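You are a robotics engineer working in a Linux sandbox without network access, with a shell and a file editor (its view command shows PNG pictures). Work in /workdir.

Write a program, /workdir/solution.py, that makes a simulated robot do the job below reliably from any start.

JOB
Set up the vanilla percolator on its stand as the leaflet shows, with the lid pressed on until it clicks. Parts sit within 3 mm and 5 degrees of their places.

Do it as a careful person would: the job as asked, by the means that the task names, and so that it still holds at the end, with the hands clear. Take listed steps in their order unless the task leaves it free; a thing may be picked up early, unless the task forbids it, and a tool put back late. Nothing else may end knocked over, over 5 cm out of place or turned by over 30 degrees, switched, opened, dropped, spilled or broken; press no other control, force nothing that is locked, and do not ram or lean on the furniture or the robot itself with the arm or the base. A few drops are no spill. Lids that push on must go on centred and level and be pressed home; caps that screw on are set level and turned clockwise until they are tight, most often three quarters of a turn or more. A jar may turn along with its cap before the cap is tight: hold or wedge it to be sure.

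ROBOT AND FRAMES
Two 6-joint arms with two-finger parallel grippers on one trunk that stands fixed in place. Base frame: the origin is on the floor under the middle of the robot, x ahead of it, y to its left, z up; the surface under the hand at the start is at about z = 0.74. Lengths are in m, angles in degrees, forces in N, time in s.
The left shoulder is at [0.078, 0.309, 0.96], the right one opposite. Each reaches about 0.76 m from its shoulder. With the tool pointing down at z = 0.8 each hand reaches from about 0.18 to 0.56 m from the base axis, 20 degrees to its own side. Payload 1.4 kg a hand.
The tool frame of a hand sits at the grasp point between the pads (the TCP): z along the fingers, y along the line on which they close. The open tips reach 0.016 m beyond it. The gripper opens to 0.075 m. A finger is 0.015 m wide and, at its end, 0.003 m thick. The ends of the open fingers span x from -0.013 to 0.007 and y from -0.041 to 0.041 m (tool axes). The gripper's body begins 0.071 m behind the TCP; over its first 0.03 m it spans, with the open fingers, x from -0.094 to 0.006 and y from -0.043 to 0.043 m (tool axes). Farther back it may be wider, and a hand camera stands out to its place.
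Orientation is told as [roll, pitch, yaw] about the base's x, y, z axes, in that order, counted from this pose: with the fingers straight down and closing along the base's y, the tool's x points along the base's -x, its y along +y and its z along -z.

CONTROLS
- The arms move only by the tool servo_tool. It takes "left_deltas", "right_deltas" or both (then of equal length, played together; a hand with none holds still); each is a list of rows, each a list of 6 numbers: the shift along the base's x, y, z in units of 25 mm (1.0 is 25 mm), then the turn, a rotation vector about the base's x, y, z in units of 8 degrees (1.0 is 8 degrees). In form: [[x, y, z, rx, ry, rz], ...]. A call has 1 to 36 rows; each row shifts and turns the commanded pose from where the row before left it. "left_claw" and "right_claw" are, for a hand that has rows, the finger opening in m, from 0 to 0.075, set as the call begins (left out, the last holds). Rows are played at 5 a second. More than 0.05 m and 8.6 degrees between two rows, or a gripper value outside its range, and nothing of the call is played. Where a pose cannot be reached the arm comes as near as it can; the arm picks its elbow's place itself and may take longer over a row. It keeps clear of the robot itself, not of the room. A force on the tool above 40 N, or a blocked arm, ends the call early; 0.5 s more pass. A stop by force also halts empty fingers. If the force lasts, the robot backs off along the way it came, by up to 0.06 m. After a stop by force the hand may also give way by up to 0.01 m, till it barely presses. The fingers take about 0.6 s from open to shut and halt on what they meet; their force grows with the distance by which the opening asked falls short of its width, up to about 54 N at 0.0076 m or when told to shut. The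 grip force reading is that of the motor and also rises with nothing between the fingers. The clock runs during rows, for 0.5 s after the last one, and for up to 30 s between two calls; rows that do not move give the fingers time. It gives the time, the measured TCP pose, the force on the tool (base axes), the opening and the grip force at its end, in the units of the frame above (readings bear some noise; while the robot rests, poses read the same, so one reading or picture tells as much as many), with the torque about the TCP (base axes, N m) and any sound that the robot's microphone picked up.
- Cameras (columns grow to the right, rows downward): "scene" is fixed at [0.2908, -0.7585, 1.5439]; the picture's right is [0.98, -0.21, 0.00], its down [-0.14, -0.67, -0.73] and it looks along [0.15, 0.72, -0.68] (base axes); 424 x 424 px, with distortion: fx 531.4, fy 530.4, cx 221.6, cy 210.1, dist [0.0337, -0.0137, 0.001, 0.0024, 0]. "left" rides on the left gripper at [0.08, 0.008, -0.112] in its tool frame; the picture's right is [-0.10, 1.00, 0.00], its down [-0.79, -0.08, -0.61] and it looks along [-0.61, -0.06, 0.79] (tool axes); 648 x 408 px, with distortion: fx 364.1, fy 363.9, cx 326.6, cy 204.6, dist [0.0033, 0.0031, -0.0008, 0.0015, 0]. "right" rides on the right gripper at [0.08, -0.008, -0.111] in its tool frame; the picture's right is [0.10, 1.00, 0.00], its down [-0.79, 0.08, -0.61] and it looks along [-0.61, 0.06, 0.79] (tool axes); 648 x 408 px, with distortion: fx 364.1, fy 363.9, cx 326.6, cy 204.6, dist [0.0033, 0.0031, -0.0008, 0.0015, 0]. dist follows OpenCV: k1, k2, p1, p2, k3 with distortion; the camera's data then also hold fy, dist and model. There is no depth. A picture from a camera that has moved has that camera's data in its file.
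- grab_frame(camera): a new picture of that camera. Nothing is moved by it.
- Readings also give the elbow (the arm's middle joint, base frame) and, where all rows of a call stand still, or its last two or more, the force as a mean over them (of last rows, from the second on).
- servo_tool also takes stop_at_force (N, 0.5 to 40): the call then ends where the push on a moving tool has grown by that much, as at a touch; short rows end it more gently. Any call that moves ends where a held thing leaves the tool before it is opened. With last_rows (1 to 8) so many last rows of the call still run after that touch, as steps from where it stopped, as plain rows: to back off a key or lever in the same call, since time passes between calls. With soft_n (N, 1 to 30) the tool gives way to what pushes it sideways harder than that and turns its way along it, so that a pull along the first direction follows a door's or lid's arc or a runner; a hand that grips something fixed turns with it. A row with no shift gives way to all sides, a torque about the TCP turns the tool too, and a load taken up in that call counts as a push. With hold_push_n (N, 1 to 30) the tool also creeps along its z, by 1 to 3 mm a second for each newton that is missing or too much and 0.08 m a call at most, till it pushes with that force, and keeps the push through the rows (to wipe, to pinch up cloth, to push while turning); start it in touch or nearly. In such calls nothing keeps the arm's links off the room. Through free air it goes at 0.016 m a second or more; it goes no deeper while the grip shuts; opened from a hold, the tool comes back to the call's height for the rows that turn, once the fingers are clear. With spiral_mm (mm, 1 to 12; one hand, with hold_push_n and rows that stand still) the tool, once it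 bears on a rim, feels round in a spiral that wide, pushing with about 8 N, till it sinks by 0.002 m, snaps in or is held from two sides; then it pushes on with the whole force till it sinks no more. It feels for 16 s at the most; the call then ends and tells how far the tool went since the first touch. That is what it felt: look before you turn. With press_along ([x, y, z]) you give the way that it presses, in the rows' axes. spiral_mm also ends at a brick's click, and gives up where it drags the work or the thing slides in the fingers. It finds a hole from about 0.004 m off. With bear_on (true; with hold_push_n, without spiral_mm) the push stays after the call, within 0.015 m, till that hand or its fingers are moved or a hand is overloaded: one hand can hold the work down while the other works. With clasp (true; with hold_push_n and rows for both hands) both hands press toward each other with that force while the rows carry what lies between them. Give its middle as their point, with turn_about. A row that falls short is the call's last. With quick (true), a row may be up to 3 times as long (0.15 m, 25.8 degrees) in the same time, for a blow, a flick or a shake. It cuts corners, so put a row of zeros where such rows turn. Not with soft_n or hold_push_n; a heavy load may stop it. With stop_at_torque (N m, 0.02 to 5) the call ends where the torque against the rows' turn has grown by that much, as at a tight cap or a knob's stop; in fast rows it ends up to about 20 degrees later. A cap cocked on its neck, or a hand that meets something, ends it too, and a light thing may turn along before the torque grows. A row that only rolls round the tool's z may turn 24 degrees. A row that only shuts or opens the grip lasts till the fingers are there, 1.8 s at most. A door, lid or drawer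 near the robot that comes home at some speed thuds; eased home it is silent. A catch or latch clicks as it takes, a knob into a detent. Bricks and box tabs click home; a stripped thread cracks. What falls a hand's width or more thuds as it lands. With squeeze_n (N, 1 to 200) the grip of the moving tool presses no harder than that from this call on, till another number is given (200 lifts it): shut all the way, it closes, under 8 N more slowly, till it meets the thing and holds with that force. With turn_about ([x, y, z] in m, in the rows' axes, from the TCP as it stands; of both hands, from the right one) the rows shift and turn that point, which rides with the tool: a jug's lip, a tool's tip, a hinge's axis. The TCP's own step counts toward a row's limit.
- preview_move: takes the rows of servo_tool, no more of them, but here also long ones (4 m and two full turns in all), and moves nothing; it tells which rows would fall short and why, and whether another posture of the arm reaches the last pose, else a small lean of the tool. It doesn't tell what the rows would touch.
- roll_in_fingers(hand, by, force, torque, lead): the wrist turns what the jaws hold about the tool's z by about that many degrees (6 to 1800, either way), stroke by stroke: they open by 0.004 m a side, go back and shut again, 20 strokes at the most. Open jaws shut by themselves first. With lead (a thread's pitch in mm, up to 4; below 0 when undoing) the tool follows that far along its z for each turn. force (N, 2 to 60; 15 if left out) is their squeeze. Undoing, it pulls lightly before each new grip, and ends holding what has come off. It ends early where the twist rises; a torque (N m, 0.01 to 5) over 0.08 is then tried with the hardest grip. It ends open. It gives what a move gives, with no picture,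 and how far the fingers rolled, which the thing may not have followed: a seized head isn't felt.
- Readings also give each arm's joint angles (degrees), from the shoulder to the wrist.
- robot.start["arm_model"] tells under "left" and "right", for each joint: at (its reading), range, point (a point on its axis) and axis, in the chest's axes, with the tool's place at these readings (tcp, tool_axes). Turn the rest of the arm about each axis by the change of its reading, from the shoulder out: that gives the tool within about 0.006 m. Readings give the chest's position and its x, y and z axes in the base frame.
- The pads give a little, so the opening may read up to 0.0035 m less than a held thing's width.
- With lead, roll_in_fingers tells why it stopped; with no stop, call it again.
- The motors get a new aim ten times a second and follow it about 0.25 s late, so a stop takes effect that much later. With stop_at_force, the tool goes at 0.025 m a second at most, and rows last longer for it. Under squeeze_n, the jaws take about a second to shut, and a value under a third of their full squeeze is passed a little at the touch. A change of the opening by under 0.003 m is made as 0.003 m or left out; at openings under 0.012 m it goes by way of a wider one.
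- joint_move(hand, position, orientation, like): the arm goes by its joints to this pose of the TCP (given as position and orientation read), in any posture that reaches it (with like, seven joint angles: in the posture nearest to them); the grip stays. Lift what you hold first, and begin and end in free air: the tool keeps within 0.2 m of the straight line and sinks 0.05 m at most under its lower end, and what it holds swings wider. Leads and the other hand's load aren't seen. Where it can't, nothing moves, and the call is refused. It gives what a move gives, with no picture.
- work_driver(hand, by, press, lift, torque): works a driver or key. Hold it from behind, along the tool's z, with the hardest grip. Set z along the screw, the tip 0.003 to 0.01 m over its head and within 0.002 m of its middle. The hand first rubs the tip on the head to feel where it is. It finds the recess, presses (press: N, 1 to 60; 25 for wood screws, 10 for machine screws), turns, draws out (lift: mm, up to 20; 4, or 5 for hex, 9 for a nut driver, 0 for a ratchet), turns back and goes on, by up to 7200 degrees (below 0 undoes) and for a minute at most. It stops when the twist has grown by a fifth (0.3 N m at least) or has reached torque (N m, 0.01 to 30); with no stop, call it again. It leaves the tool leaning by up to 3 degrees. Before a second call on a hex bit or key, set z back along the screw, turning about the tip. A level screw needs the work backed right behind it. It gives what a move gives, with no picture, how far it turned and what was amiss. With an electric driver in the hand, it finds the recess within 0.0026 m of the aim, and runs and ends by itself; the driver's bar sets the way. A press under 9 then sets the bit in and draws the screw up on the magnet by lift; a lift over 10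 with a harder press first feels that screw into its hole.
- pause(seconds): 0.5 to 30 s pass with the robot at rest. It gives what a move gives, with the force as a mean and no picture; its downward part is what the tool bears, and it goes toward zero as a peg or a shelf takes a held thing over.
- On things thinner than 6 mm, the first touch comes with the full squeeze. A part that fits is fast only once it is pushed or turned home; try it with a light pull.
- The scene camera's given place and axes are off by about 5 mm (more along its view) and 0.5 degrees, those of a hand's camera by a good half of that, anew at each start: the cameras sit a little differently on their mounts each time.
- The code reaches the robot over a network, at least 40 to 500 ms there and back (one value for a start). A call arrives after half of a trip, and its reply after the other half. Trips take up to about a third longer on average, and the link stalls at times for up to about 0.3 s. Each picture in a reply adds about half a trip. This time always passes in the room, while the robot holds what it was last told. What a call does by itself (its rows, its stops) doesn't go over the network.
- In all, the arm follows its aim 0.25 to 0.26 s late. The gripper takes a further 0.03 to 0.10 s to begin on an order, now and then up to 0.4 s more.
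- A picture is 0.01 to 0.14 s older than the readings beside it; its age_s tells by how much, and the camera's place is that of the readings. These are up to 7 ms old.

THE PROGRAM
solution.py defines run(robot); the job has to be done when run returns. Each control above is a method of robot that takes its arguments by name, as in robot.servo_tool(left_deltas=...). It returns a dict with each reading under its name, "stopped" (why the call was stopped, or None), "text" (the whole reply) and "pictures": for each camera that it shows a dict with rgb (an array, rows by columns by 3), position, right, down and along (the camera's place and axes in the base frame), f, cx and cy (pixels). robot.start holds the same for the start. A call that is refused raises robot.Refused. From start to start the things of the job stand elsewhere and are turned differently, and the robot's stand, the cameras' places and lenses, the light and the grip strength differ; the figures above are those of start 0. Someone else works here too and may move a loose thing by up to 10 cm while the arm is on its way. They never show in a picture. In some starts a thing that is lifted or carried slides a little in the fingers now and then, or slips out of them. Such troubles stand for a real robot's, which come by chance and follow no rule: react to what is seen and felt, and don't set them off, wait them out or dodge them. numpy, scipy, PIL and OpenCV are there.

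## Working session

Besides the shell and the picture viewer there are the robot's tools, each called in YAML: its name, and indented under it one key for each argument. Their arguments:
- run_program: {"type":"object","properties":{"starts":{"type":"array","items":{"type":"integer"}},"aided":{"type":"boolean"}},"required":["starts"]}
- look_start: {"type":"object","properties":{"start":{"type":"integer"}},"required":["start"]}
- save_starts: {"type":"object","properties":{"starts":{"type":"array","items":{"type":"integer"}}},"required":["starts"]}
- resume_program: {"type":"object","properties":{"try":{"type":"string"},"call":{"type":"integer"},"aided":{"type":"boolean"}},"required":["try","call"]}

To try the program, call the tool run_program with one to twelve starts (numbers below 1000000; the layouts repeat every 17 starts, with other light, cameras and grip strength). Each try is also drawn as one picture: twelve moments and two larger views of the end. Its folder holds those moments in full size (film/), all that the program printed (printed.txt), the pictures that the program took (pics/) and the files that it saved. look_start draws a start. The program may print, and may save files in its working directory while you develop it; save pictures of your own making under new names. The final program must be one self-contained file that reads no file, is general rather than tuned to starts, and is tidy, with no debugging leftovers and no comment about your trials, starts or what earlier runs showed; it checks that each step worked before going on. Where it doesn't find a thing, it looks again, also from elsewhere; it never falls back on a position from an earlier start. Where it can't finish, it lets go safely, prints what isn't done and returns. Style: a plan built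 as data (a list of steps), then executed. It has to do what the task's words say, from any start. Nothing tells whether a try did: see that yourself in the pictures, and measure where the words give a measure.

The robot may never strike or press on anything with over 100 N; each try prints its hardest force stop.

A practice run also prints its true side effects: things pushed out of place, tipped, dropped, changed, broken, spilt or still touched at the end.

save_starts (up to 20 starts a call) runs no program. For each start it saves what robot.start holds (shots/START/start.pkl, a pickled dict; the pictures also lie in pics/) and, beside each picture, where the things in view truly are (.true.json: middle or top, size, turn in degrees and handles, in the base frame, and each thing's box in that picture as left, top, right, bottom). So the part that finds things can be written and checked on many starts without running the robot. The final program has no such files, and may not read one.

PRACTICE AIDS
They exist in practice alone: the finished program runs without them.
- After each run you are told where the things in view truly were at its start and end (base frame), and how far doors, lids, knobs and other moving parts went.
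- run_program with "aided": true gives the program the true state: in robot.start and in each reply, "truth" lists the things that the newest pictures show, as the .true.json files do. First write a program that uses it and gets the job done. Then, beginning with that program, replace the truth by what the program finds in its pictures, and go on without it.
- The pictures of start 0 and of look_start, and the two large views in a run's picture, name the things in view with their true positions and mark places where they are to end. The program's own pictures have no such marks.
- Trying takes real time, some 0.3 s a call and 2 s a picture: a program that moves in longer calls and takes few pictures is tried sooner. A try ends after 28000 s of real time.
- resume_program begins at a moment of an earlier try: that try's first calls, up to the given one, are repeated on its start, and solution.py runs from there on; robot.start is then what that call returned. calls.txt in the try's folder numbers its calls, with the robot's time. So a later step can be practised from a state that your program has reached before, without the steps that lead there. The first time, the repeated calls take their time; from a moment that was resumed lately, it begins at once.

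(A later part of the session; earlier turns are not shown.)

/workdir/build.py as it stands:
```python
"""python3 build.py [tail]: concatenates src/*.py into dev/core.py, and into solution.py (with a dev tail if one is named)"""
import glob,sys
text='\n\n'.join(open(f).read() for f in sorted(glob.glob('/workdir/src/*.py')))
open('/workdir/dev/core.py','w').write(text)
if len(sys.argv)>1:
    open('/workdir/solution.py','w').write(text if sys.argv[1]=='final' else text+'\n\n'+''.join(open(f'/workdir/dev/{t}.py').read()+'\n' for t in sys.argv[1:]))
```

run_program:
  starts: [86,87,88,89,90,91,92,95,96,99]
  aided: true

```text
start 86: the program ran to its end; ended at 302 s after 138 calls; force stops 0; side effects: perc body is still touched; picture: runs/021_start86/film.png
truly, at the start (base frame, m): receiving beaker middle [0.434, 0.072, 0.776], turned -51.0 degrees; bridge plate middle [0.59, 0.11, 0.76], turned -90.0 degrees; percolator body middle [0.414, 0.275, 0.767], turned -14.0 degrees; stemmed sieve middle [0.534, -0.263, 0.789], turned 32.0 degrees; vanilla basket middle [0.493, -0.375, 0.78], turned 95.0 degrees; spreader disc middle [0.607, -0.066, 0.754], turned -31.0 degrees; percolator lid middle [0.647, -0.414, 0.774], turned 72.0 degrees; tape dispenser middle [0.3, -0.65, 0.936], turned 90.0 degrees; stapler middle [0.51, -0.66, 0.916], turned 80.0 degrees; stapler arm middle [0.51, -0.659, 0.941], turned to -0.0 degrees (shut 0.0, open 9.0); cheesecloth middle [0.58, 0.409, 0.768], its own corners [[0.564, 0.39, 0.749], [0.523, 0.301, 0.744], [0.556, 0.473, 0.77], [0.62, 0.557, 0.741]], 21% lying open
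truly, at the end (base frame, m): receiving beaker middle [0.51, -0.091, 0.792], turned -94.0 degrees; bridge plate middle [0.51, -0.09, 0.839], turned -90.0 degrees; percolator body middle [0.51, -0.092, 0.905], turned 172.0 degrees; stemmed sieve middle [0.534, -0.263, 0.789], turned 32.0 degrees; vanilla basket middle [0.493, -0.375, 0.78], turned 95.0 degrees; spreader disc middle [0.331, -0.088, 0.746], turned -6.0 degrees; percolator lid middle [0.647, -0.414, 0.774], turned 72.0 degrees; percolator stand middle [0.51, -0.09, 0.799], turned -90.0 degrees; percolator board middle [0.53, -0.09, 0.76], turned -90.0 degrees; percolator leaflet middle [0.794, -0.2, 0.873], turned -91.0 degrees; stapler middle [0.51, -0.66, 0.916], turned 80.0 degrees; stapler arm middle [0.51, -0.659, 0.941], turned to -0.0 degrees (shut 0.0, open 9.0)
truly, parts that move: stapler arm turns from 0 (shut) to 9 (open) degrees: -0 at the start, -0 to -0 on the way, -0 at the end
elf.views()) and self.rest is None:
                                  ~~~~~~~~~~^^
  File "solution.py", line 2009, in views
    fit = track(onto, self.support, about_middle(onto, [0.8, 0.8, 0.4], 1.2), views, enough=0.3)
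  File "solution.py", line 2383, in g
    r=f(*a,**k); after(r,*a,**k); return r
                 ~~~~~^^^^^^^^^^
TypeError: _track() got an unexpected keyword argument 'enough'

start 87: the program ran to its end; ended at 209 s after 111 calls; force stops 0; side effects: perc body is still touched; picture: runs/021_start87/film.png
truly, at the start (base frame, m): receiving beaker middle [0.399, 0.129, 0.776], turned 25.0 degrees; bridge plate middle [0.59, 0.21, 0.76], turned -90.0 degrees; percolator body middle [0.382, 0.243, 0.785], turned 157.0 degrees; stemmed sieve middle [0.401, -0.092, 0.789], turned -166.0 degrees; vanilla basket middle [0.341, -0.283, 0.761], turned 89.0 degrees; spreader disc middle [0.661, 0.121, 0.754], turned -172.0 degrees; percolator lid middle [0.472, -0.262, 0.776], turned -63.0 degrees; cheesecloth middle [0.58, 0.509, 0.768], its own corners [[0.564, 0.49, 0.749], [0.523, 0.401, 0.744], [0.556, 0.573, 0.77], [0.62, 0.657, 0.741]], 21% lying open; percolator stand middle [0.51, 0.01, 0.799], turned -90.0 degrees; tape dispenser middle [0.3, -0.55, 0.936], turned 90.0 degrees; percolator board middle [0.53, 0.01, 0.76], turned -90.0 degrees
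truly, at the end (base frame, m): receiving beaker middle [0.51, 0.009, 0.792], turned 39.0 degrees; bridge plate middle [0.51, 0.009, 0.839], turned -90.0 degrees; percolator body middle [0.511, 0.011, 0.903], turned 136.0 degrees; stemmed sieve middle [0.401, -0.092, 0.789], turned -166.0 degrees; vanilla basket middle [0.341, -0.283, 0.761], turned 89.0 degrees; spreader disc middle [0.661, 0.121, 0.754], turned -172.0 degrees; percolator lid middle [0.472, -0.262, 0.776], turned -63.0 degrees; percolator stand middle [0.51, 0.01, 0.799], turned -90.0 degrees; percolator board middle [0.53, 0.01, 0.76], turned -90.0 degrees; percolator leaflet middle [0.807, 0.032, 0.873], turned -89.0 degrees; stapler arm middle [0.51, -0.559, 0.941], turned to -0.0 degrees (shut 0.0, open 9.0); tape dispenser middle [0.3, -0.55, 0.936], turned 90.0 degrees
truly, parts that move: stapler arm turns from 0 (shut) to 9 (open) degrees: -0 at the start, -0 to -0 on the way, -0 at the end
elf.views()) and self.rest is None:
                                  ~~~~~~~~~~^^
  File "solution.py", line 2009, in views
    fit = track(onto, self.support, about_middle(onto, [0.8, 0.8, 0.4], 1.2), views, enough=0.3)
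  File "solution.py", line 2383, in g
    r=f(*a,**k); after(r,*a,**k); return r
                 ~~~~~^^^^^^^^^^
TypeError: _track() got an unexpected keyword argument 'enough'

start 88: the program ran to its end; ended at 243 s after 113 calls; force stops 0; side effects: perc body is still touched; picture: runs/021_start88/film.png
truly, at the start (base frame, m): receiving beaker middle [0.375, 0.049, 0.773], turned -174.0 degrees; bridge plate middle [0.59, 0.06, 0.76], turned -90.0 degrees; percolator body middle [0.501, 0.261, 0.767], turned -162.0 degrees; stemmed sieve middle [0.413, -0.282, 0.789], turned 104.0 degrees; vanilla basket middle [0.542, -0.385, 0.78], turned -118.0 degrees; spreader disc middle [0.592, -0.262, 0.76], turned -108.0 degrees; percolator lid middle [0.647, -0.424, 0.776], turned 34.0 degrees; percolator stand middle [0.51, -0.14, 0.799], turned -90.0 degrees; cheesecloth middle [0.581, 0.359, 0.767], its own corners [[0.564, 0.341, 0.749], [0.528, 0.252, 0.741], [0.557, 0.423, 0.77], [0.62, 0.507, 0.741]], 21% lying open; percolator board middle [0.53, -0.14, 0.76], turned -90.0 degrees
truly, at the end (base frame, m): receiving beaker middle [0.51, -0.141, 0.792], turned 130.0 degrees; bridge plate middle [0.51, -0.14, 0.839], turned -90.0 degrees; percolator body middle [0.51, -0.144, 0.908], turned -2.0 degrees; stemmed sieve middle [0.413, -0.282, 0.789], turned 104.0 degrees; vanilla basket middle [0.542, -0.385, 0.78], turned -118.0 degrees; spreader disc middle [0.592, -0.262, 0.76], turned -108.0 degrees; percolator lid middle [0.647, -0.424, 0.776], turned 35.0 degrees; percolator stand middle [0.51, -0.14, 0.799], turned -90.0 degrees; percolator board middle [0.53, -0.14, 0.76], turned -90.0 degrees; percolator leaflet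 middle [0.805, -0.103, 0.873], turned -88.0 degrees; stapler middle [0.51, -0.71, 0.916], turned 80.0 degrees
truly, parts that move: stapler arm turns from 0 (shut) to 9 (open) degrees: -0 at the start, -0 to -0 on the way, -0 at the end
elf.views()) and self.rest is None:
                                  ~~~~~~~~~~^^
  File "solution.py", line 2009, in views
    fit = track(onto, self.support, about_middle(onto, [0.8, 0.8, 0.4], 1.2), views, enough=0.3)
  File "solution.py", line 2383, in g
    r=f(*a,**k); after(r,*a,**k); return r
                 ~~~~~^^^^^^^^^^
TypeError: _track() got an unexpected keyword argument 'enough'

start 89: the program ran to its end; ended at 276 s after 125 calls; force stops 0; side effects: perc body is still touched; picture: runs/021_start89/film.png
truly, at the start (base frame, m): receiving beaker middle [0.397, 0.077, 0.776], turned 32.0 degrees; bridge plate middle [0.59, 0.11, 0.76], turned -90.0 degrees; percolator body middle [0.349, 0.161, 0.767], turned -96.0 degrees; stemmed sieve middle [0.415, -0.184, 0.789], turned 66.0 degrees; vanilla basket middle [0.414, -0.462, 0.762], turned 8.0 degrees; spreader disc middle [0.646, -0.07, 0.754], turned -147.0 degrees; percolator lid middle [0.602, -0.343, 0.776], turned 39.0 degrees; percolator stand middle [0.51, -0.09, 0.799], turned -90.0 degrees; percolator board middle [0.53, -0.09, 0.76], turned -90.0 degrees; cheesecloth middle [0.58, 0.409, 0.768], its own corners [[0.564, 0.39, 0.749], [0.523, 0.301, 0.744], [0.556, 0.473, 0.77], [0.62, 0.557, 0.741]], 21% lying open; tape dispenser middle [0.3, -0.65, 0.936], turned 90.0 degrees
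truly, at the end (base frame, m): receiving beaker middle [0.51, -0.091, 0.792], turned -3.0 degrees; bridge plate middle [0.51, -0.091, 0.839], turned -90.0 degrees; percolator body middle [0.513, -0.088, 0.906], turned 154.0 degrees; stemmed sieve middle [0.415, -0.184, 0.789], turned 66.0 degrees; vanilla basket middle [0.414, -0.462, 0.762], turned 8.0 degrees; spreader disc middle [0.61, -0.109, 0.754], turned -152.0 degrees; percolator lid middle [0.602, -0.343, 0.776], turned 39.0 degrees; percolator stand middle [0.51, -0.09, 0.799], turned -90.0 degrees; percolator board middle [0.53, -0.09, 0.76], turned -90.0 degrees; percolator leaflet middle [0.799, -0.142, 0.873], turned -88.0 degrees; cheesecloth middle [0.58, 0.409, 0.768], its own corners [[0.564, 0.39, 0.749], [0.523, 0.301, 0.744], [0.556, 0.473, 0.77], [0.62, 0.557, 0.741]], 21% lying open
truly, parts that move: stapler arm turns from 0 (shut) to 9 (open) degrees: -0 at the start, -0 to -0 on the way, -0 at the end
Trying to bring hidden parts forward: the disc has been moved.
elf.views()) and self.rest is None:
                                  ~~~~~~~~~~^^
  File "solution.py", line 2009, in views
    fit = track(onto, self.support, about_middle(onto, [0.8, 0.8, 0.4], 1.2), views, enough=0.3)
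  File "solution.py", line 2383, in g
    r=f(*a,**k); after(r,*a,**k); return r
                 ~~~~~^^^^^^^^^^
TypeError: _track() got an unexpected keyword argument 'enough'

start 90: the program ran to its end; ended at 291 s after 138 calls; force stops 0; side effects: perc body is still touched; picture: runs/021_start90/film.png
truly, at the start (base frame, m): receiving beaker middle [0.478, 0.172, 0.776], turned 41.0 degrees; bridge plate middle [0.64, 0.21, 0.76], turned -90.0 degrees; percolator body middle [0.473, 0.284, 0.793], turned -157.0 degrees; stemmed sieve middle [0.457, -0.133, 0.789], turned -42.0 degrees; vanilla basket middle [0.462, -0.263, 0.78], turned 95.0 degrees; spreader disc middle [0.7, 0.021, 0.754], turned 150.0 degrees; percolator lid middle [0.569, -0.295, 0.776], turned -33.0 degrees; tape dispenser middle [0.35, -0.55, 0.936], turned 90.0 degrees; stapler arm middle [0.56, -0.559, 0.941], turned to -0.0 degrees (shut 0.0, open 9.0); stapler middle [0.56, -0.56, 0.916], turned 80.0 degrees; packing slip middle [0.42, -0.82, 0.9], turned 90.0 degrees; cheesecloth middle [0.63, 0.509, 0.768], its own corners [[0.614, 0.49, 0.749], [0.573, 0.401, 0.744], [0.606, 0.573, 0.77], [0.67, 0.657, 0.741]], 21% lying open
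truly, at the end (base frame, m): receiving beaker middle [0.56, 0.009, 0.792], turned 8.0 degrees; bridge plate middle [0.56, 0.01, 0.839], turned -90.0 degrees; percolator body middle [0.562, 0.01, 0.905], turned 175.0 degrees; stemmed sieve middle [0.457, -0.133, 0.789], turned -42.0 degrees; vanilla basket middle [0.462, -0.263, 0.78], turned 95.0 degrees; percolator lid middle [0.569, -0.295, 0.776], turned -33.0 degrees; percolator stand middle [0.56, 0.01, 0.799], turned -90.0 degrees; percolator board middle [0.58, 0.01, 0.76], turned -90.0 degrees; percolator leaflet middle [0.858, -0.027, 0.873], turned -89.0 degrees; stapler middle [0.56, -0.56, 0.916], turned 80.0 degrees; stapler arm middle [0.56, -0.559, 0.941], turned to -0.0 degrees (shut 0.0, open 9.0); tape dispenser middle [0.35, -0.55, 0.936], turned 90.0 degrees
truly, parts that move: stapler arm turns from 0 (shut) to 9 (open) degrees: -0 at the start, -0 to -0 on the way, -0 at the end
elf.views()) and self.rest is None:
                                  ~~~~~~~~~~^^
  File "solution.py", line 2009, in views
    fit = track(onto, self.support, about_middle(onto, [0.8, 0.8, 0.4], 1.2), views, enough=0.3)
  File "solution.py", line 2383, in g
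    r=f(*a,**k); after(r,*a,**k); return r
                 ~~~~~^^^^^^^^^^
TypeError: _track() got an unexpected keyword argument 'enough'

start 91: the program ran to its end; ended at 219 s after 108 calls; force stops 0; side effects: perc body is still touched; picture: runs/021_start91/film.png
truly, at the start (base frame, m): receiving beaker middle [0.484, 0.055, 0.776], turned 87.0 degrees; bridge plate middle [0.59, 0.06, 0.76], turned -90.0 degrees; percolator body middle [0.398, 0.08, 0.793], turned -126.0 degrees; stemmed sieve middle [0.41, -0.261, 0.789], turned 88.0 degrees; vanilla basket middle [0.495, -0.347, 0.78], turned -178.0 degrees; spreader disc middle [0.538, -0.256, 0.754], turned -176.0 degrees; percolator lid middle [0.59, -0.431, 0.776], turned 77.0 degrees; percolator stand middle [0.51, -0.14, 0.799], turned -90.0 degrees; percolator board middle [0.53, -0.14, 0.76], turned -90.0 degrees; cheesecloth middle [0.58, 0.359, 0.768], its own corners [[0.564, 0.34, 0.749], [0.523, 0.251, 0.744], [0.556, 0.423, 0.77], [0.62, 0.507, 0.741]], 21% lying open; tape dispenser middle [0.3, -0.7, 0.936], turned 90.0 degrees
truly, at the end (base frame, m): receiving beaker middle [0.511, -0.14, 0.792], turned 73.0 degrees; bridge plate middle [0.51, -0.14, 0.839], turned -90.0 degrees; percolator body middle [0.509, -0.139, 0.906], turned -155.0 degrees; stemmed sieve middle [0.41, -0.261, 0.789], turned 88.0 degrees; vanilla basket middle [0.495, -0.347, 0.78], turned -178.0 degrees; spreader disc middle [0.538, -0.256, 0.754], turned -176.0 degrees; percolator lid middle [0.59, -0.431, 0.776], turned 77.0 degrees; percolator stand middle [0.51, -0.14, 0.799], turned -90.0 degrees; percolator board middle [0.53, -0.14, 0.76], turned -90.0 degrees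; percolator leaflet middle [0.806, -0.04, 0.873], turned -92.0 degrees; cheesecloth middle [0.58, 0.359, 0.768], its own corners [[0.564, 0.34, 0.749], [0.523, 0.251, 0.744], [0.556, 0.423, 0.77], [0.62, 0.507, 0.741]], 21% lying open
truly, parts that move: stapler arm turns from 0 (shut) to 9 (open) degrees: -0 at the start, -0 to -0 on the way, -0 at the end
elf.views()) and self.rest is None:
                                  ~~~~~~~~~~^^
  File "solution.py", line 2009, in views
    fit = track(onto, self.support, about_middle(onto, [0.8, 0.8, 0.4], 1.2), views, enough=0.3)
  File "solution.py", line 2383, in g
    r=f(*a,**k); after(r,*a,**k); return r
                 ~~~~~^^^^^^^^^^
TypeError: _track() got an unexpected keyword argument 'enough'

start 92: the program ran to its end; ended at 258 s after 113 calls; force stops 0; side effects: perc body is still touched; picture: runs/021_start92/film.png
truly, at the start (base frame, m): receiving beaker middle [0.527, 0.291, 0.774], turned -125.0 degrees; bridge plate middle [0.59, 0.16, 0.76], turned -90.0 degrees; percolator body middle [0.437, 0.277, 0.793], turned 16.0 degrees; stemmed sieve middle [0.406, -0.139, 0.789], turned 51.0 degrees; vanilla basket middle [0.425, -0.29, 0.78], turned -141.0 degrees; spreader disc middle [0.625, -0.151, 0.754], turned 86.0 degrees; percolator lid middle [0.538, -0.296, 0.776], turned 81.0 degrees; tape dispenser middle [0.3, -0.6, 0.936], turned 90.0 degrees; stapler arm middle [0.51, -0.609, 0.941], turned to -0.0 degrees (shut 0.0, open 9.0); stapler middle [0.51, -0.61, 0.916], turned 80.0 degrees; percolator stand middle [0.51, -0.04, 0.799], turned -90.0 degrees; percolator board middle [0.53, -0.04, 0.76], turned -90.0 degrees; packing slip middle [0.37, -0.87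, 0.9], turned 90.0 degrees
truly, at the end (base frame, m): receiving beaker middle [0.51, -0.041, 0.792], turned 155.0 degrees; bridge plate middle [0.51, -0.04, 0.839], turned -90.0 degrees; percolator body middle [0.51, -0.041, 0.902], turned -22.0 degrees; stemmed sieve middle [0.442, -0.186, 0.789], turned 51.0 degrees; vanilla basket middle [0.425, -0.29, 0.78], turned -141.0 degrees; spreader disc middle [0.625, -0.151, 0.754], turned 86.0 degrees; percolator lid middle [0.538, -0.296, 0.776], turned 81.0 degrees; percolator stand middle [0.51, -0.04, 0.799], turned -90.0 degrees; percolator board middle [0.53, -0.04, 0.76], turned -90.0 degrees; percolator leaflet middle [0.79, -0.011, 0.873], turned -91.0 degrees; stapler middle [0.51, -0.61, 0.916], turned 80.0 degrees; stapler arm middle [0.51, -0.609, 0.941], turned to -0.0 degrees (shut 0.0, open 9.0); tape dispenser middle [0.3, -0.6, 0.936], turned 90.0 degrees
truly, parts that move: stapler arm turns from 0 (shut) to 9 (open) degrees: -0 at the start, -0 to -0 on the way, -0 at the end
Trying to put the bridge plate on the pins: the sieve has been moved.
elf.views()) and self.rest is None:
                                  ~~~~~~~~~~^^
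  File "solution.py", line 2009, in views
    fit = track(onto, self.support, about_middle(onto, [0.8, 0.8, 0.4], 1.2), views, enough=0.3)
  File "solution.py", line 2383, in g
    r=f(*a,**k); after(r,*a,**k); return r
                 ~~~~~^^^^^^^^^^
TypeError: _track() got an unexpected keyword argument 'enough'

start 95: the program ran to its end; ended at 266 s after 119 calls; force stops 0; side effects: perc body is still touched; picture: runs/021_start95/film.png
truly, at the start (base frame, m): receiving beaker middle [0.489, 0.046, 0.776], turned -90.0 degrees; bridge plate middle [0.59, 0.06, 0.76], turned -90.0 degrees; percolator body middle [0.426, 0.258, 0.767], turned 167.0 degrees; stemmed sieve middle [0.423, -0.306, 0.789], turned -140.0 degrees; vanilla basket middle [0.413, -0.397, 0.78], turned 80.0 degrees; spreader disc middle [0.621, -0.273, 0.754], turned 71.0 degrees; percolator lid middle [0.618, -0.419, 0.776], turned 123.0 degrees; percolator stand middle [0.51, -0.14, 0.799], turned -90.0 degrees; cheesecloth middle [0.58, 0.359, 0.768], its own corners [[0.564, 0.34, 0.749], [0.523, 0.251, 0.744], [0.556, 0.423, 0.77], [0.62, 0.507, 0.741]], 21% lying open; percolator board middle [0.53, -0.14, 0.76], turned -90.0 degrees; tape dispenser middle [0.3, -0.7, 0.936], turned 90.0 degrees
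truly, at the end (base frame, m): receiving beaker middle [0.509, -0.14, 0.792], turned -130.0 degrees; bridge plate middle [0.51, -0.141, 0.839], turned -90.0 degrees; percolator body middle [0.508, -0.144, 0.91], turned -23.0 degrees; stemmed sieve middle [0.423, -0.306, 0.789], turned -140.0 degrees; vanilla basket middle [0.413, -0.397, 0.78], turned 80.0 degrees; spreader disc middle [0.621, -0.273, 0.754], turned 71.0 degrees; percolator lid middle [0.618, -0.419, 0.776], turned 123.0 degrees; percolator stand middle [0.51, -0.14, 0.799], turned -90.0 degrees; percolator board middle [0.53, -0.14, 0.76], turned -90.0 degrees; percolator leaflet middle [0.795, -0.103, 0.873], turned -90.0 degrees; stapler middle [0.51, -0.71, 0.916], turned 80.0 degrees; stapler arm middle [0.51, -0.709, 0.941], turned to -0.0 degrees (shut 0.0, open 9.0)
truly, parts that move: stapler arm turns from 0 (shut) to 9 (open) degrees: -0 at the start, -0 to -0 on the way, -0 at the end
elf.views()) and self.rest is None:
                                  ~~~~~~~~~~^^
  File "solution.py", line 2009, in views
    fit = track(onto, self.support, about_middle(onto, [0.8, 0.8, 0.4], 1.2), views, enough=0.3)
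  File "solution.py", line 2383, in g
    r=f(*a,**k); after(r,*a,**k); return r
                 ~~~~~^^^^^^^^^^
TypeError: _track() got an unexpected keyword argument 'enough'

start 96: the program ran to its end; ended at 244 s after 111 calls; force stops 0; side effects: perc body is still touched; picture: runs/021_start96/film.png
truly, at the start (base frame, m): receiving beaker middle [0.528, 0.245, 0.773], turned 101.0 degrees; bridge plate middle [0.59, 0.11, 0.76], turned -90.0 degrees; percolator body middle [0.407, 0.095, 0.793], turned 179.0 degrees; stemmed sieve middle [0.374, -0.124, 0.786], turned 15.0 degrees; vanilla basket middle [0.413, -0.407, 0.78], turned 41.0 degrees; spreader disc middle [0.637, -0.1, 0.754], turned -178.0 degrees; percolator lid middle [0.6, -0.31, 0.776], turned 2.0 degrees; percolator stand middle [0.51, -0.09, 0.799], turned -90.0 degrees; percolator board middle [0.53, -0.09, 0.76], turned -90.0 degrees; cheesecloth middle [0.58, 0.409, 0.768], its own corners [[0.564, 0.39, 0.749], [0.523, 0.301, 0.744], [0.556, 0.473, 0.77], [0.62, 0.557, 0.741]], 21% lying open; tape dispenser middle [0.3, -0.65, 0.936], turned 90.0 degrees
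truly, at the end (base frame, m): receiving beaker middle [0.51, -0.091, 0.792], turned 18.0 degrees; bridge plate middle [0.51, -0.09, 0.839], turned -89.0 degrees; percolator body middle [0.509, -0.091, 0.905], turned 149.0 degrees; stemmed sieve middle [0.374, -0.125, 0.786], turned 15.0 degrees; vanilla basket middle [0.413, -0.407, 0.78], turned 41.0 degrees; spreader disc middle [0.637, -0.1, 0.754], turned -178.0 degrees; percolator lid middle [0.6, -0.31, 0.776], turned 2.0 degrees; percolator stand middle [0.51, -0.09, 0.799], turned -90.0 degrees; percolator board middle [0.53, -0.09, 0.76], turned -90.0 degrees; percolator leaflet middle [0.807, -0.118, 0.873], turned -89.0 degrees; cheesecloth middle [0.58, 0.409, 0.768], its own corners [[0.564, 0.39, 0.749], [0.523, 0.301, 0.744], [0.556, 0.473, 0.77], [0.62, 0.557, 0.741]], 21% lying open
truly, parts that move: stapler arm turns from 0 (shut) to 9 (open) degrees: -0 at the start, -0 to -0 on the way, -0 at the end
elf.views()) and self.rest is None:
                                  ~~~~~~~~~~^^
  File "solution.py", line 2009, in views
    fit = track(onto, self.support, about_middle(onto, [0.8, 0.8, 0.4], 1.2), views, enough=0.3)
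  File "solution.py", line 2383, in g
    r=f(*a,**k); after(r,*a,**k); return r
                 ~~~~~^^^^^^^^^^
TypeError: _track() got an unexpected keyword argument 'enough'

start 99: the program ran to its end; ended at 355 s after 187 calls; force stops 0; side effects: perc body is still touched; picture: runs/021_start99/film.png
truly, at the start (base frame, m): receiving beaker middle [0.508, 0.057, 0.776], turned -109.0 degrees; bridge plate middle [0.64, 0.06, 0.76], turned -90.0 degrees; percolator body middle [0.523, 0.164, 0.793], turned 24.0 degrees; stemmed sieve middle [0.467, -0.102, 0.789], turned 0.0 degrees; vanilla basket middle [0.53, -0.506, 0.761], turned 162.0 degrees; spreader disc middle [0.704, -0.177, 0.754], turned -124.0 degrees; percolator lid middle [0.533, -0.373, 0.776], turned 92.0 degrees; percolator stand middle [0.56, -0.14, 0.799], turned -90.0 degrees; percolator board middle [0.58, -0.14, 0.76], turned -90.0 degrees; cheesecloth middle [0.63, 0.359, 0.768], its own corners [[0.614, 0.34, 0.749], [0.573, 0.251, 0.744], [0.606, 0.423, 0.77], [0.67, 0.507, 0.741]], 21% lying open
truly, at the end (base frame, m): receiving beaker middle [0.56, -0.139, 0.792], turned -95.0 degrees; bridge plate middle [0.56, -0.14, 0.839], turned -90.0 degrees; percolator body middle [0.56, -0.141, 0.905], turned -15.0 degrees; stemmed sieve middle [0.467, -0.102, 0.789], turned 0.0 degrees; vanilla basket middle [0.53, -0.506, 0.761], turned 162.0 degrees; spreader disc middle [0.704, -0.177, 0.754], turned -124.0 degrees; percolator lid middle [0.533, -0.373, 0.776], turned 92.0 degrees; percolator stand middle [0.56, -0.14, 0.799], turned -90.0 degrees; percolator board middle [0.58, -0.14, 0.76], turned -90.0 degrees; percolator leaflet middle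 [0.851, -0.104, 0.873], turned -91.0 degrees; cheesecloth middle [0.63, 0.359, 0.768], its own corners [[0.614, 0.34, 0.749], [0.573, 0.251, 0.744], [0.606, 0.423, 0.77], [0.67, 0.507, 0.741]], 21% lying open
truly, parts that move: stapler arm turns from 0 (shut) to 9 (open) degrees: -0 at the start, -0 to -0 on the way, -0 at the end
Trying to put the bridge plate on the pins: the plate slipped out of the fingers.
elf.views()) and self.rest is None:
                                  ~~~~~~~~~~^^
  File "solution.py", line 2009, in views
    fit = track(onto, self.support, about_middle(onto, [0.8, 0.8, 0.4], 1.2), views, enough=0.3)
  File "solution.py", line 2383, in g
    r=f(*a,**k); after(r,*a,**k); return r
                 ~~~~~^^^^^^^^^^
TypeError: _track() got an unexpected keyword argument 'enough'
```

```bash
cd /workdir && sed -i 's/def _track(fit,name,pose,doubt,views,\*_):/def _track(fit,name,pose,doubt,views,*_,**__):/' dev/log.py && sed -i "s/wrap(G,'best_move',lambda m,a,b,\*x:x or/wrap(G,'best_move',lambda m,a,b,*x,**k:x or k or/" dev/log.py && python3 build.py state rec log x4 && python3 -m pyflakes dev/core.py 2>&1 | head; grep -n "def _track\|best_move" dev/log.py | cut -c1-120; for s in 86 88 89 90 95 99; do echo "== $s"; grep -E "^(move|RELAY|TROUBLE|--)" runs/021_start$s/log.txt | cut -c1-110 | tr '\n' ';'; echo; done
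```

```text
python3.13: No module named pyflakes
20:def _track(fit,name,pose,doubt,views,*_,**__):
37:wrap(G,'best_move',lambda m,a,b,*x,**k:x or k or log('move',a.name,m and '%s a%.0f cost %.1f'%(m.side,angle_between(a
== 86
RELAY disc right cost 1.1 to [-180.0  -0.0  -8.0] tilt 0.0;-- take;-- set_down;move beaker left a38 cost 0.1;-- take;move plate left a38 cost 1.2;-- take;move body left a75 cost 1.6;-- take;
== 88
move beaker right a45 cost 0.3;-- take;move plate left a45 cost 2.1;-- take;move body left a75 cost 2.5;-- take;
== 89
RELAY disc right cost 2.0 to [-20.0 160.0  0.0] tilt 0.0;-- take;TROUBLE the disc has been moved;move beaker left a38 cost 0.2;-- take;move plate left a45 cost 1.4;-- take;move body right a75 cost 1.9;-- take;
== 90
RELAY disc left cost 2.8 to [-180.0  0.0  -8.0] tilt 0.0;-- take;-- set_down;move beaker left a30 cost 0.2;-- take;move plate left a52 cost 2.4;-- take;move body left a38 cost 0.2;-- take;
== 95
move beaker right a45 cost 0.3;-- take;move plate left a52 cost 1.6;-- take;move body left a75 cost 1.7;-- take;
== 99
move beaker right a30 cost 0.2;-- take;move plate None;RELAY plate left cost 5.5 to [-60.0 160.0 -0.4] tilt 0.0;-- take;TROUBLE the plate slipped out of the fingers;move plate None;RELAY plate left cost 7.6 to [-180.0 120.0  -8.4] tilt 0.0;-- take;-- set_down;move plate right a30 cost 2.7;-- take;move body None;RELAY body left cost 0.3 to [-50.0 245.3  1.7] tilt 0.0;-- take;-- set_down;move body right a38 cost 0.2;-- take;
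```

run_program:
  starts: [86,87,88,89,90,91,92,95,96,99]
  aided: true

```text
start 86: the program ran to its end; ended at 663 s after 325 calls; force stops 0; side effects: none; picture: runs/022_start86/film.png
truly, at the start (base frame, m): receiving beaker middle [0.434, 0.072, 0.776], turned -51.0 degrees; bridge plate middle [0.59, 0.11, 0.76], turned -90.0 degrees; percolator body middle [0.414, 0.275, 0.767], turned -14.0 degrees; stemmed sieve middle [0.534, -0.263, 0.789], turned 32.0 degrees; vanilla basket middle [0.493, -0.375, 0.78], turned 95.0 degrees; spreader disc middle [0.607, -0.066, 0.754], turned -31.0 degrees; percolator lid middle [0.647, -0.414, 0.774], turned 72.0 degrees; tape dispenser middle [0.3, -0.65, 0.936], turned 90.0 degrees; stapler middle [0.51, -0.66, 0.916], turned 80.0 degrees; stapler arm middle [0.51, -0.659, 0.941], turned to -0.0 degrees (shut 0.0, open 9.0); cheesecloth middle [0.58, 0.409, 0.768], its own corners [[0.564, 0.39, 0.749], [0.523, 0.301, 0.744], [0.556, 0.473, 0.77], [0.62, 0.557, 0.741]], 21% lying open
truly, at the end (base frame, m): receiving beaker middle [0.51, -0.091, 0.792], turned -93.0 degrees; bridge plate middle [0.51, -0.09, 0.839], turned -90.0 degrees; percolator body middle [0.51, -0.09, 0.859], turned 164.0 degrees; percolator lid middle [0.51, -0.09, 0.922], turned 107.0 degrees; cheesecloth middle [0.58, 0.409, 0.768], its own corners [[0.564, 0.39, 0.749], [0.523, 0.301, 0.744], [0.556, 0.473, 0.77], [0.62, 0.557, 0.741]], 21% lying open; percolator stand middle [0.51, -0.09, 0.799], turned -90.0 degrees; stapler middle [0.51, -0.66, 0.916], turned 80.0 degrees; stapler arm middle [0.51, -0.659, 0.941], turned to -0.0 degrees (shut 0.0, open 9.0); percolator board middle [0.53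, -0.09, 0.76], turned -90.0 degrees
truly, parts that move: stapler arm turns from 0 (shut) to 9 (open) degrees: -0 at the start, -0 to -0 on the way, -0 at the end
Trying to stand the beaker in the ring: the sieve has been moved.
DONE [] 770 47

start 87: the program ran to its end; ended at 545 s after 312 calls; force stops 0; side effects: none; picture: runs/022_start87/film.png
truly, at the start (base frame, m): receiving beaker middle [0.399, 0.129, 0.776], turned 25.0 degrees; bridge plate middle [0.59, 0.21, 0.76], turned -90.0 degrees; percolator body middle [0.382, 0.243, 0.785], turned 157.0 degrees; stemmed sieve middle [0.401, -0.092, 0.789], turned -166.0 degrees; vanilla basket middle [0.341, -0.283, 0.761], turned 89.0 degrees; spreader disc middle [0.661, 0.121, 0.754], turned -172.0 degrees; percolator lid middle [0.472, -0.262, 0.776], turned -63.0 degrees; cheesecloth middle [0.58, 0.509, 0.768], its own corners [[0.564, 0.49, 0.749], [0.523, 0.401, 0.744], [0.556, 0.573, 0.77], [0.62, 0.657, 0.741]], 21% lying open; percolator stand middle [0.51, 0.01, 0.799], turned -90.0 degrees; tape dispenser middle [0.3, -0.55, 0.936], turned 90.0 degrees; percolator board middle [0.53, 0.01, 0.76], turned -90.0 degrees
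truly, at the end (base frame, m): receiving beaker middle [0.511, 0.009, 0.792], turned 38.0 degrees; bridge plate middle [0.51, 0.01, 0.839], turned -90.0 degrees; percolator body middle [0.511, 0.009, 0.859], turned 137.0 degrees; percolator lid middle [0.511, 0.009, 0.922], turned -42.0 degrees; tape dispenser middle [0.3, -0.55, 0.936], turned 90.0 degrees; stapler middle [0.51, -0.56, 0.916], turned 80.0 degrees; stapler arm middle [0.51, -0.559, 0.941], turned to -0.0 degrees (shut 0.0, open 9.0); cheesecloth middle [0.58, 0.509, 0.768], its own corners [[0.564, 0.49, 0.749], [0.523, 0.401, 0.744], [0.556, 0.573, 0.77], [0.62, 0.657, 0.741]], 21% lying open; percolator stand middle [0.51, 0.01, 0.799], turned -90.0 degrees; percolator board middle [0.53, 0.01, 0.76], turned -90.0 degrees
truly, parts that move: stapler arm turns from 0 (shut) to 9 (open) degrees: -0 at the start, -0 to -0 on the way, -0 at the end
Trying to lower the sieve into the body: the sieve slipped out of the fingers.
DONE [] 706 54

start 88: the program ran to its end; ended at 582 s after 305 calls; force stops 0; side effects: none; picture: runs/022_start88/film.png
truly, at the start (base frame, m): receiving beaker middle [0.375, 0.049, 0.773], turned -174.0 degrees; bridge plate middle [0.59, 0.06, 0.76], turned -90.0 degrees; percolator body middle [0.501, 0.261, 0.767], turned -162.0 degrees; stemmed sieve middle [0.413, -0.282, 0.789], turned 104.0 degrees; vanilla basket middle [0.542, -0.385, 0.78], turned -118.0 degrees; spreader disc middle [0.592, -0.262, 0.76], turned -108.0 degrees; percolator lid middle [0.647, -0.424, 0.776], turned 34.0 degrees; percolator stand middle [0.51, -0.14, 0.799], turned -90.0 degrees; cheesecloth middle [0.581, 0.359, 0.767], its own corners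 [[0.564, 0.341, 0.749], [0.528, 0.252, 0.741], [0.557, 0.423, 0.77], [0.62, 0.507, 0.741]], 21% lying open; percolator board middle [0.53, -0.14, 0.76], turned -90.0 degrees
truly, at the end (base frame, m): receiving beaker middle [0.511, -0.141, 0.792], turned 128.0 degrees; bridge plate middle [0.51, -0.14, 0.839], turned -90.0 degrees; percolator body middle [0.51, -0.14, 0.859], turned -4.0 degrees; percolator lid middle [0.51, -0.14, 0.922], turned 65.0 degrees; cheesecloth middle [0.581, 0.359, 0.767], its own corners [[0.564, 0.341, 0.749], [0.527, 0.252, 0.741], [0.557, 0.424, 0.77], [0.62, 0.507, 0.741]], 21% lying open; percolator stand middle [0.51, -0.14, 0.799], turned -90.0 degrees; percolator board middle [0.53, -0.14, 0.76], turned -90.0 degrees; tape dispenser middle [0.3, -0.7, 0.936], turned 90.0 degrees; stapler middle [0.51, -0.71, 0.916], turned 80.0 degrees; stapler arm middle [0.51, -0.709, 0.941], turned to -0.0 degrees (shut 0.0, open 9.0)
truly, parts that move: stapler arm turns from 0 (shut) to 9 (open) degrees: -0 at the start, -0 to -0 on the way, -0 at the end
Trying to stand the beaker in the ring: the body has been moved.
DONE [] 734 45

start 89: the program ran to its end; ended at 655 s after 342 calls; force stops 0; side effects: none; picture: runs/022_start89/film.png
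truly, at the start (base frame, m): receiving beaker middle [0.397, 0.077, 0.776], turned 32.0 degrees; bridge plate middle [0.59, 0.11, 0.76], turned -90.0 degrees; percolator body middle [0.349, 0.161, 0.767], turned -96.0 degrees; stemmed sieve middle [0.415, -0.184, 0.789], turned 66.0 degrees; vanilla basket middle [0.414, -0.462, 0.762], turned 8.0 degrees; spreader disc middle [0.646, -0.07, 0.754], turned -147.0 degrees; percolator lid middle [0.602, -0.343, 0.776], turned 39.0 degrees; percolator stand middle [0.51, -0.09, 0.799], turned -90.0 degrees; percolator board middle [0.53, -0.09, 0.76], turned -90.0 degrees; cheesecloth middle [0.58, 0.409, 0.768], its own corners [[0.564, 0.39, 0.749], [0.523, 0.301, 0.744], [0.556, 0.473, 0.77], [0.62, 0.557, 0.741]], 21% lying open; tape dispenser middle [0.3, -0.65, 0.936], turned 90.0 degrees
truly, at the end (base frame, m): receiving beaker middle [0.511, -0.09, 0.792], turned -4.0 degrees; bridge plate middle [0.51, -0.09, 0.839], turned -90.0 degrees; percolator body middle [0.511, -0.089, 0.859], turned 158.0 degrees; percolator lid middle [0.511, -0.089, 0.922], turned 64.0 degrees; tape dispenser middle [0.3, -0.65, 0.936], turned 90.0 degrees; cheesecloth middle [0.58, 0.409, 0.768], its own corners [[0.564, 0.39, 0.749], [0.523, 0.301, 0.744], [0.556, 0.473, 0.77], [0.62, 0.557, 0.741]], 21% lying open; percolator stand middle [0.51, -0.09, 0.799], turned -90.0 degrees; stapler middle [0.51, -0.66, 0.916], turned 80.0 degrees; stapler arm middle [0.51, -0.659, 0.941], turned to -0.0 degrees (shut 0.0, open 9.0); percolator board middle [0.53, -0.09, 0.76], turned -90.0 degrees
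truly, parts that move: stapler arm turns from 0 (shut) to 9 (open) degrees: -0 at the start, -0 to -0 on the way, -0 at the end
Trying to press the lid till it clicks: the lid has not clicked.
DONE [] 810 49

start 90: the program ran to its end; ended at 552 s after 308 calls; force stops 0; side effects: none; picture: runs/022_start90/film.png
truly, at the start (base frame, m): receiving beaker middle [0.478, 0.172, 0.776], turned 41.0 degrees; bridge plate middle [0.64, 0.21, 0.76], turned -90.0 degrees; percolator body middle [0.473, 0.284, 0.793], turned -157.0 degrees; stemmed sieve middle [0.457, -0.133, 0.789], turned -42.0 degrees; vanilla basket middle [0.462, -0.263, 0.78], turned 95.0 degrees; spreader disc middle [0.7, 0.021, 0.754], turned 150.0 degrees; percolator lid middle [0.569, -0.295, 0.776], turned -33.0 degrees; tape dispenser middle [0.35, -0.55, 0.936], turned 90.0 degrees; stapler arm middle [0.56, -0.559, 0.941], turned to -0.0 degrees (shut 0.0, open 9.0); stapler middle [0.56, -0.56, 0.916], turned 80.0 degrees; packing slip middle [0.42, -0.82, 0.9], turned 90.0 degrees; cheesecloth middle [0.63, 0.509, 0.768], its own corners [[0.614, 0.49, 0.749], [0.573, 0.401, 0.744], [0.606, 0.573, 0.77], [0.67, 0.657, 0.741]], 21% lying open
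truly, at the end (base frame, m): receiving beaker middle [0.561, 0.01, 0.792], turned 0.0 degrees; bridge plate middle [0.56, 0.01, 0.839], turned -90.0 degrees; percolator body middle [0.561, 0.009, 0.859], turned 174.0 degrees; percolator lid middle [0.561, 0.009, 0.922], turned -5.0 degrees; tape dispenser middle [0.35, -0.55, 0.936], turned 90.0 degrees; stapler middle [0.56, -0.56, 0.916], turned 80.0 degrees; stapler arm middle [0.56, -0.559, 0.941], turned to -0.0 degrees (shut 0.0, open 9.0); cheesecloth middle [0.63, 0.509, 0.768], its own corners [[0.614, 0.49, 0.749], [0.573, 0.401, 0.744], [0.606, 0.573, 0.77], [0.67, 0.657, 0.741]], 21% lying open
truly, parts that move: stapler arm turns from 0 (shut) to 9 (open) degrees: -0 at the start, -0 to -0 on the way, -0 at the end
DONE [] 749 43

start 91: the program ran to its end; ended at 521 s after 292 calls; force stops 0; side effects: none; picture: runs/022_start91/film.png
truly, at the start (base frame, m): receiving beaker middle [0.484, 0.055, 0.776], turned 87.0 degrees; bridge plate middle [0.59, 0.06, 0.76], turned -90.0 degrees; percolator body middle [0.398, 0.08, 0.793], turned -126.0 degrees; stemmed sieve middle [0.41, -0.261, 0.789], turned 88.0 degrees; vanilla basket middle [0.495, -0.347, 0.78], turned -178.0 degrees; spreader disc middle [0.538, -0.256, 0.754], turned -176.0 degrees; percolator lid middle [0.59, -0.431, 0.776], turned 77.0 degrees; percolator stand middle [0.51, -0.14, 0.799], turned -90.0 degrees; percolator board middle [0.53, -0.14, 0.76], turned -90.0 degrees; cheesecloth middle [0.58, 0.359, 0.768], its own corners [[0.564, 0.34, 0.749], [0.523, 0.251, 0.744], [0.556, 0.423, 0.77], [0.62, 0.507, 0.741]], 21% lying open; tape dispenser middle [0.3, -0.7, 0.936], turned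 90.0 degrees
truly, at the end (base frame, m): receiving beaker middle [0.511, -0.14, 0.792], turned 77.0 degrees; bridge plate middle [0.51, -0.14, 0.839], turned -90.0 degrees; percolator body middle [0.511, -0.14, 0.859], turned -154.0 degrees; percolator lid middle [0.511, -0.14, 0.922], turned 116.0 degrees; cheesecloth middle [0.58, 0.359, 0.768], its own corners [[0.564, 0.34, 0.749], [0.523, 0.251, 0.744], [0.556, 0.423, 0.77], [0.62, 0.507, 0.741]], 21% lying open; percolator stand middle [0.51, -0.14, 0.799], turned -90.0 degrees; percolator board middle [0.53, -0.14, 0.76], turned -90.0 degrees; tape dispenser middle [0.3, -0.7, 0.936], turned 90.0 degrees; stapler middle [0.51, -0.71, 0.916], turned 80.0 degrees; stapler arm middle [0.51, -0.709, 0.941], turned to -0.0 degrees (shut 0.0, open 9.0)
truly, parts that move: stapler arm turns from 0 (shut) to 9 (open) degrees: -0 at the start, -0 to -0 on the way, -0 at the end
DONE [] 672 42

start 92: the program ran to its end; ended at 575 s after 284 calls; force stops 0; side effects: none; picture: runs/022_start92/film.png
truly, at the start (base frame, m): receiving beaker middle [0.527, 0.291, 0.774], turned -125.0 degrees; bridge plate middle [0.59, 0.16, 0.76], turned -90.0 degrees; percolator body middle [0.437, 0.277, 0.793], turned 16.0 degrees; stemmed sieve middle [0.406, -0.139, 0.789], turned 51.0 degrees; vanilla basket middle [0.425, -0.29, 0.78], turned -141.0 degrees; spreader disc middle [0.625, -0.151, 0.754], turned 86.0 degrees; percolator lid middle [0.538, -0.296, 0.776], turned 81.0 degrees; tape dispenser middle [0.3, -0.6, 0.936], turned 90.0 degrees; stapler arm middle [0.51, -0.609, 0.941], turned to -0.0 degrees (shut 0.0, open 9.0); stapler middle [0.51, -0.61, 0.916], turned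 80.0 degrees; percolator stand middle [0.51, -0.04, 0.799], turned -90.0 degrees; percolator board middle [0.53, -0.04, 0.76], turned -90.0 degrees; packing slip middle [0.37, -0.87, 0.9], turned 90.0 degrees
truly, at the end (base frame, m): receiving beaker middle [0.511, -0.04, 0.792], turned 158.0 degrees; bridge plate middle [0.51, -0.04, 0.839], turned -90.0 degrees; percolator body middle [0.51, -0.04, 0.859], turned -22.0 degrees; percolator lid middle [0.51, -0.04, 0.922], turned 107.0 degrees; tape dispenser middle [0.3, -0.6, 0.936], turned 90.0 degrees; stapler middle [0.51, -0.61, 0.916], turned 80.0 degrees; stapler arm middle [0.51, -0.609, 0.941], turned to -0.0 degrees (shut 0.0, open 9.0); cheesecloth middle [0.58, 0.459, 0.768], its own corners [[0.564, 0.44, 0.749], [0.523, 0.351, 0.744], [0.556, 0.523, 0.77], [0.62, 0.607, 0.741]], 21% lying open; percolator stand middle [0.51, -0.04, 0.799], turned -90.0 degrees; percolator board middle [0.53, -0.04, 0.76], turned -90.0 degrees
truly, parts that move: stapler arm turns from 0 (shut) to 9 (open) degrees: -0 at the start, -0 to -0 on the way, -0 at the end
DONE [] 720 41

start 95: the program ran to its end; ended at 703 s after 342 calls; force stops 0; side effects: none; picture: runs/022_start95/film.png
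truly, at the start (base frame, m): receiving beaker middle [0.489, 0.046, 0.776], turned -90.0 degrees; bridge plate middle [0.59, 0.06, 0.76], turned -90.0 degrees; percolator body middle [0.426, 0.258, 0.767], turned 167.0 degrees; stemmed sieve middle [0.423, -0.306, 0.789], turned -140.0 degrees; vanilla basket middle [0.413, -0.397, 0.78], turned 80.0 degrees; spreader disc middle [0.621, -0.273, 0.754], turned 71.0 degrees; percolator lid middle [0.618, -0.419, 0.776], turned 123.0 degrees; percolator stand middle [0.51, -0.14, 0.799], turned -90.0 degrees; cheesecloth middle [0.58, 0.359, 0.768], its own corners [[0.564, 0.34, 0.749], [0.523, 0.251, 0.744], [0.556, 0.423, 0.77], [0.62, 0.507, 0.741]], 21% lying open; percolator board middle [0.53, -0.14, 0.76], turned -90.0 degrees; tape dispenser middle [0.3, -0.7, 0.936], turned 90.0 degrees
truly, at the end (base frame, m): receiving beaker middle [0.51, -0.141, 0.792], turned -133.0 degrees; bridge plate middle [0.51, -0.14, 0.839], turned -90.0 degrees; percolator body middle [0.51, -0.139, 0.859], turned -54.0 degrees; percolator lid middle [0.51, -0.139, 0.922], turned 153.0 degrees; percolator stand middle [0.51, -0.14, 0.799], turned -90.0 degrees; percolator board middle [0.53, -0.14, 0.76], turned -90.0 degrees; tape dispenser middle [0.3, -0.7, 0.936], turned 90.0 degrees; stapler middle [0.51, -0.71, 0.916], turned 80.0 degrees; stapler arm middle [0.51, -0.709, 0.941], turned to -0.0 degrees (shut 0.0, open 9.0)
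truly, parts that move: stapler arm turns from 0 (shut) to 9 (open) degrees: -0 at the start, -0 to -0 on the way, -0 at the end
Trying to hang the body in the plate: the body slipped out of the fingers.
Trying to hang the body in the plate: the body needs a new grip.
Trying to hang the body in the plate: the body slipped out of the fingers.
DONE [] 847 51

start 96: the program ran to its end; ended at 571 s after 275 calls; force stops 0; side effects: none; picture: runs/022_start96/film.png
truly, at the start (base frame, m): receiving beaker middle [0.528, 0.245, 0.773], turned 101.0 degrees; bridge plate middle [0.59, 0.11, 0.76], turned -90.0 degrees; percolator body middle [0.407, 0.095, 0.793], turned 179.0 degrees; stemmed sieve middle [0.374, -0.124, 0.786], turned 15.0 degrees; vanilla basket middle [0.413, -0.407, 0.78], turned 41.0 degrees; spreader disc middle [0.637, -0.1, 0.754], turned -178.0 degrees; percolator lid middle [0.6, -0.31, 0.776], turned 2.0 degrees; percolator stand middle [0.51, -0.09, 0.799], turned -90.0 degrees; percolator board middle [0.53, -0.09, 0.76], turned -90.0 degrees; cheesecloth middle [0.58, 0.409, 0.768], its own corners [[0.564, 0.39, 0.749], [0.523, 0.301, 0.744], [0.556, 0.473, 0.77], [0.62, 0.557, 0.741]], 21% lying open; tape dispenser middle [0.3, -0.65, 0.936], turned 90.0 degrees
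truly, at the end (base frame, m): receiving beaker middle [0.51, -0.09, 0.792], turned 15.0 degrees; bridge plate middle [0.511, -0.09, 0.839], turned -90.0 degrees; percolator body middle [0.511, -0.09, 0.859], turned 148.0 degrees; percolator lid middle [0.511, -0.09, 0.922], turned 22.0 degrees; tape dispenser middle [0.3, -0.65, 0.936], turned 90.0 degrees; cheesecloth middle [0.58, 0.409, 0.768], its own corners [[0.564, 0.39, 0.749], [0.523, 0.301, 0.744], [0.556, 0.473, 0.77], [0.62, 0.557, 0.741]], 21% lying open; percolator stand middle [0.51, -0.09, 0.799], turned -90.0 degrees; stapler middle [0.51, -0.66, 0.916], turned 80.0 degrees; stapler arm middle [0.51, -0.659, 0.941], turned to -0.0 degrees (shut 0.0, open 9.0); percolator board middle [0.53, -0.09, 0.76], turned -90.0 degrees
truly, parts that move: stapler arm turns from 0 (shut) to 9 (open) degrees: -0 at the start, -0 to -0 on the way, -0 at the end
DONE [] 692 41

start 99: the program ran to its end; ended at 704 s after 404 calls; force stops 0; side effects: none; picture: runs/022_start99/film.png
truly, at the start (base frame, m): receiving beaker middle [0.508, 0.057, 0.776], turned -109.0 degrees; bridge plate middle [0.64, 0.06, 0.76], turned -90.0 degrees; percolator body middle [0.523, 0.164, 0.793], turned 24.0 degrees; stemmed sieve middle [0.467, -0.102, 0.789], turned 0.0 degrees; vanilla basket middle [0.53, -0.506, 0.761], turned 162.0 degrees; spreader disc middle [0.704, -0.177, 0.754], turned -124.0 degrees; percolator lid middle [0.533, -0.373, 0.776], turned 92.0 degrees; percolator stand middle [0.56, -0.14, 0.799], turned -90.0 degrees; percolator board middle [0.58, -0.14, 0.76], turned -90.0 degrees; cheesecloth middle [0.63, 0.359, 0.768], its own corners [[0.614, 0.34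, 0.749], [0.573, 0.251, 0.744], [0.606, 0.423, 0.77], [0.67, 0.507, 0.741]], 21% lying open
truly, at the end (base frame, m): receiving beaker middle [0.561, -0.141, 0.792], turned -96.0 degrees; bridge plate middle [0.56, -0.14, 0.839], turned 90.0 degrees; percolator body middle [0.56, -0.141, 0.859], turned 24.0 degrees; percolator lid middle [0.56, -0.141, 0.922], turned 123.0 degrees; cheesecloth middle [0.63, 0.359, 0.768], its own corners [[0.614, 0.34, 0.749], [0.573, 0.251, 0.744], [0.606, 0.423, 0.77], [0.67, 0.507, 0.741]], 21% lying open; percolator stand middle [0.56, -0.14, 0.799], turned -90.0 degrees; tape dispenser middle [0.35, -0.7, 0.936], turned 90.0 degrees; percolator board middle [0.58, -0.14, 0.76], turned -90.0 degrees
truly, parts that move: stapler arm turns from 0 (shut) to 9 (open) degrees: -0 at the start, -0 to -0 on the way, -0 at the end
Trying to lower the sieve into the body: the sieve slipped out of the fingers.
DONE [] 857 60
```

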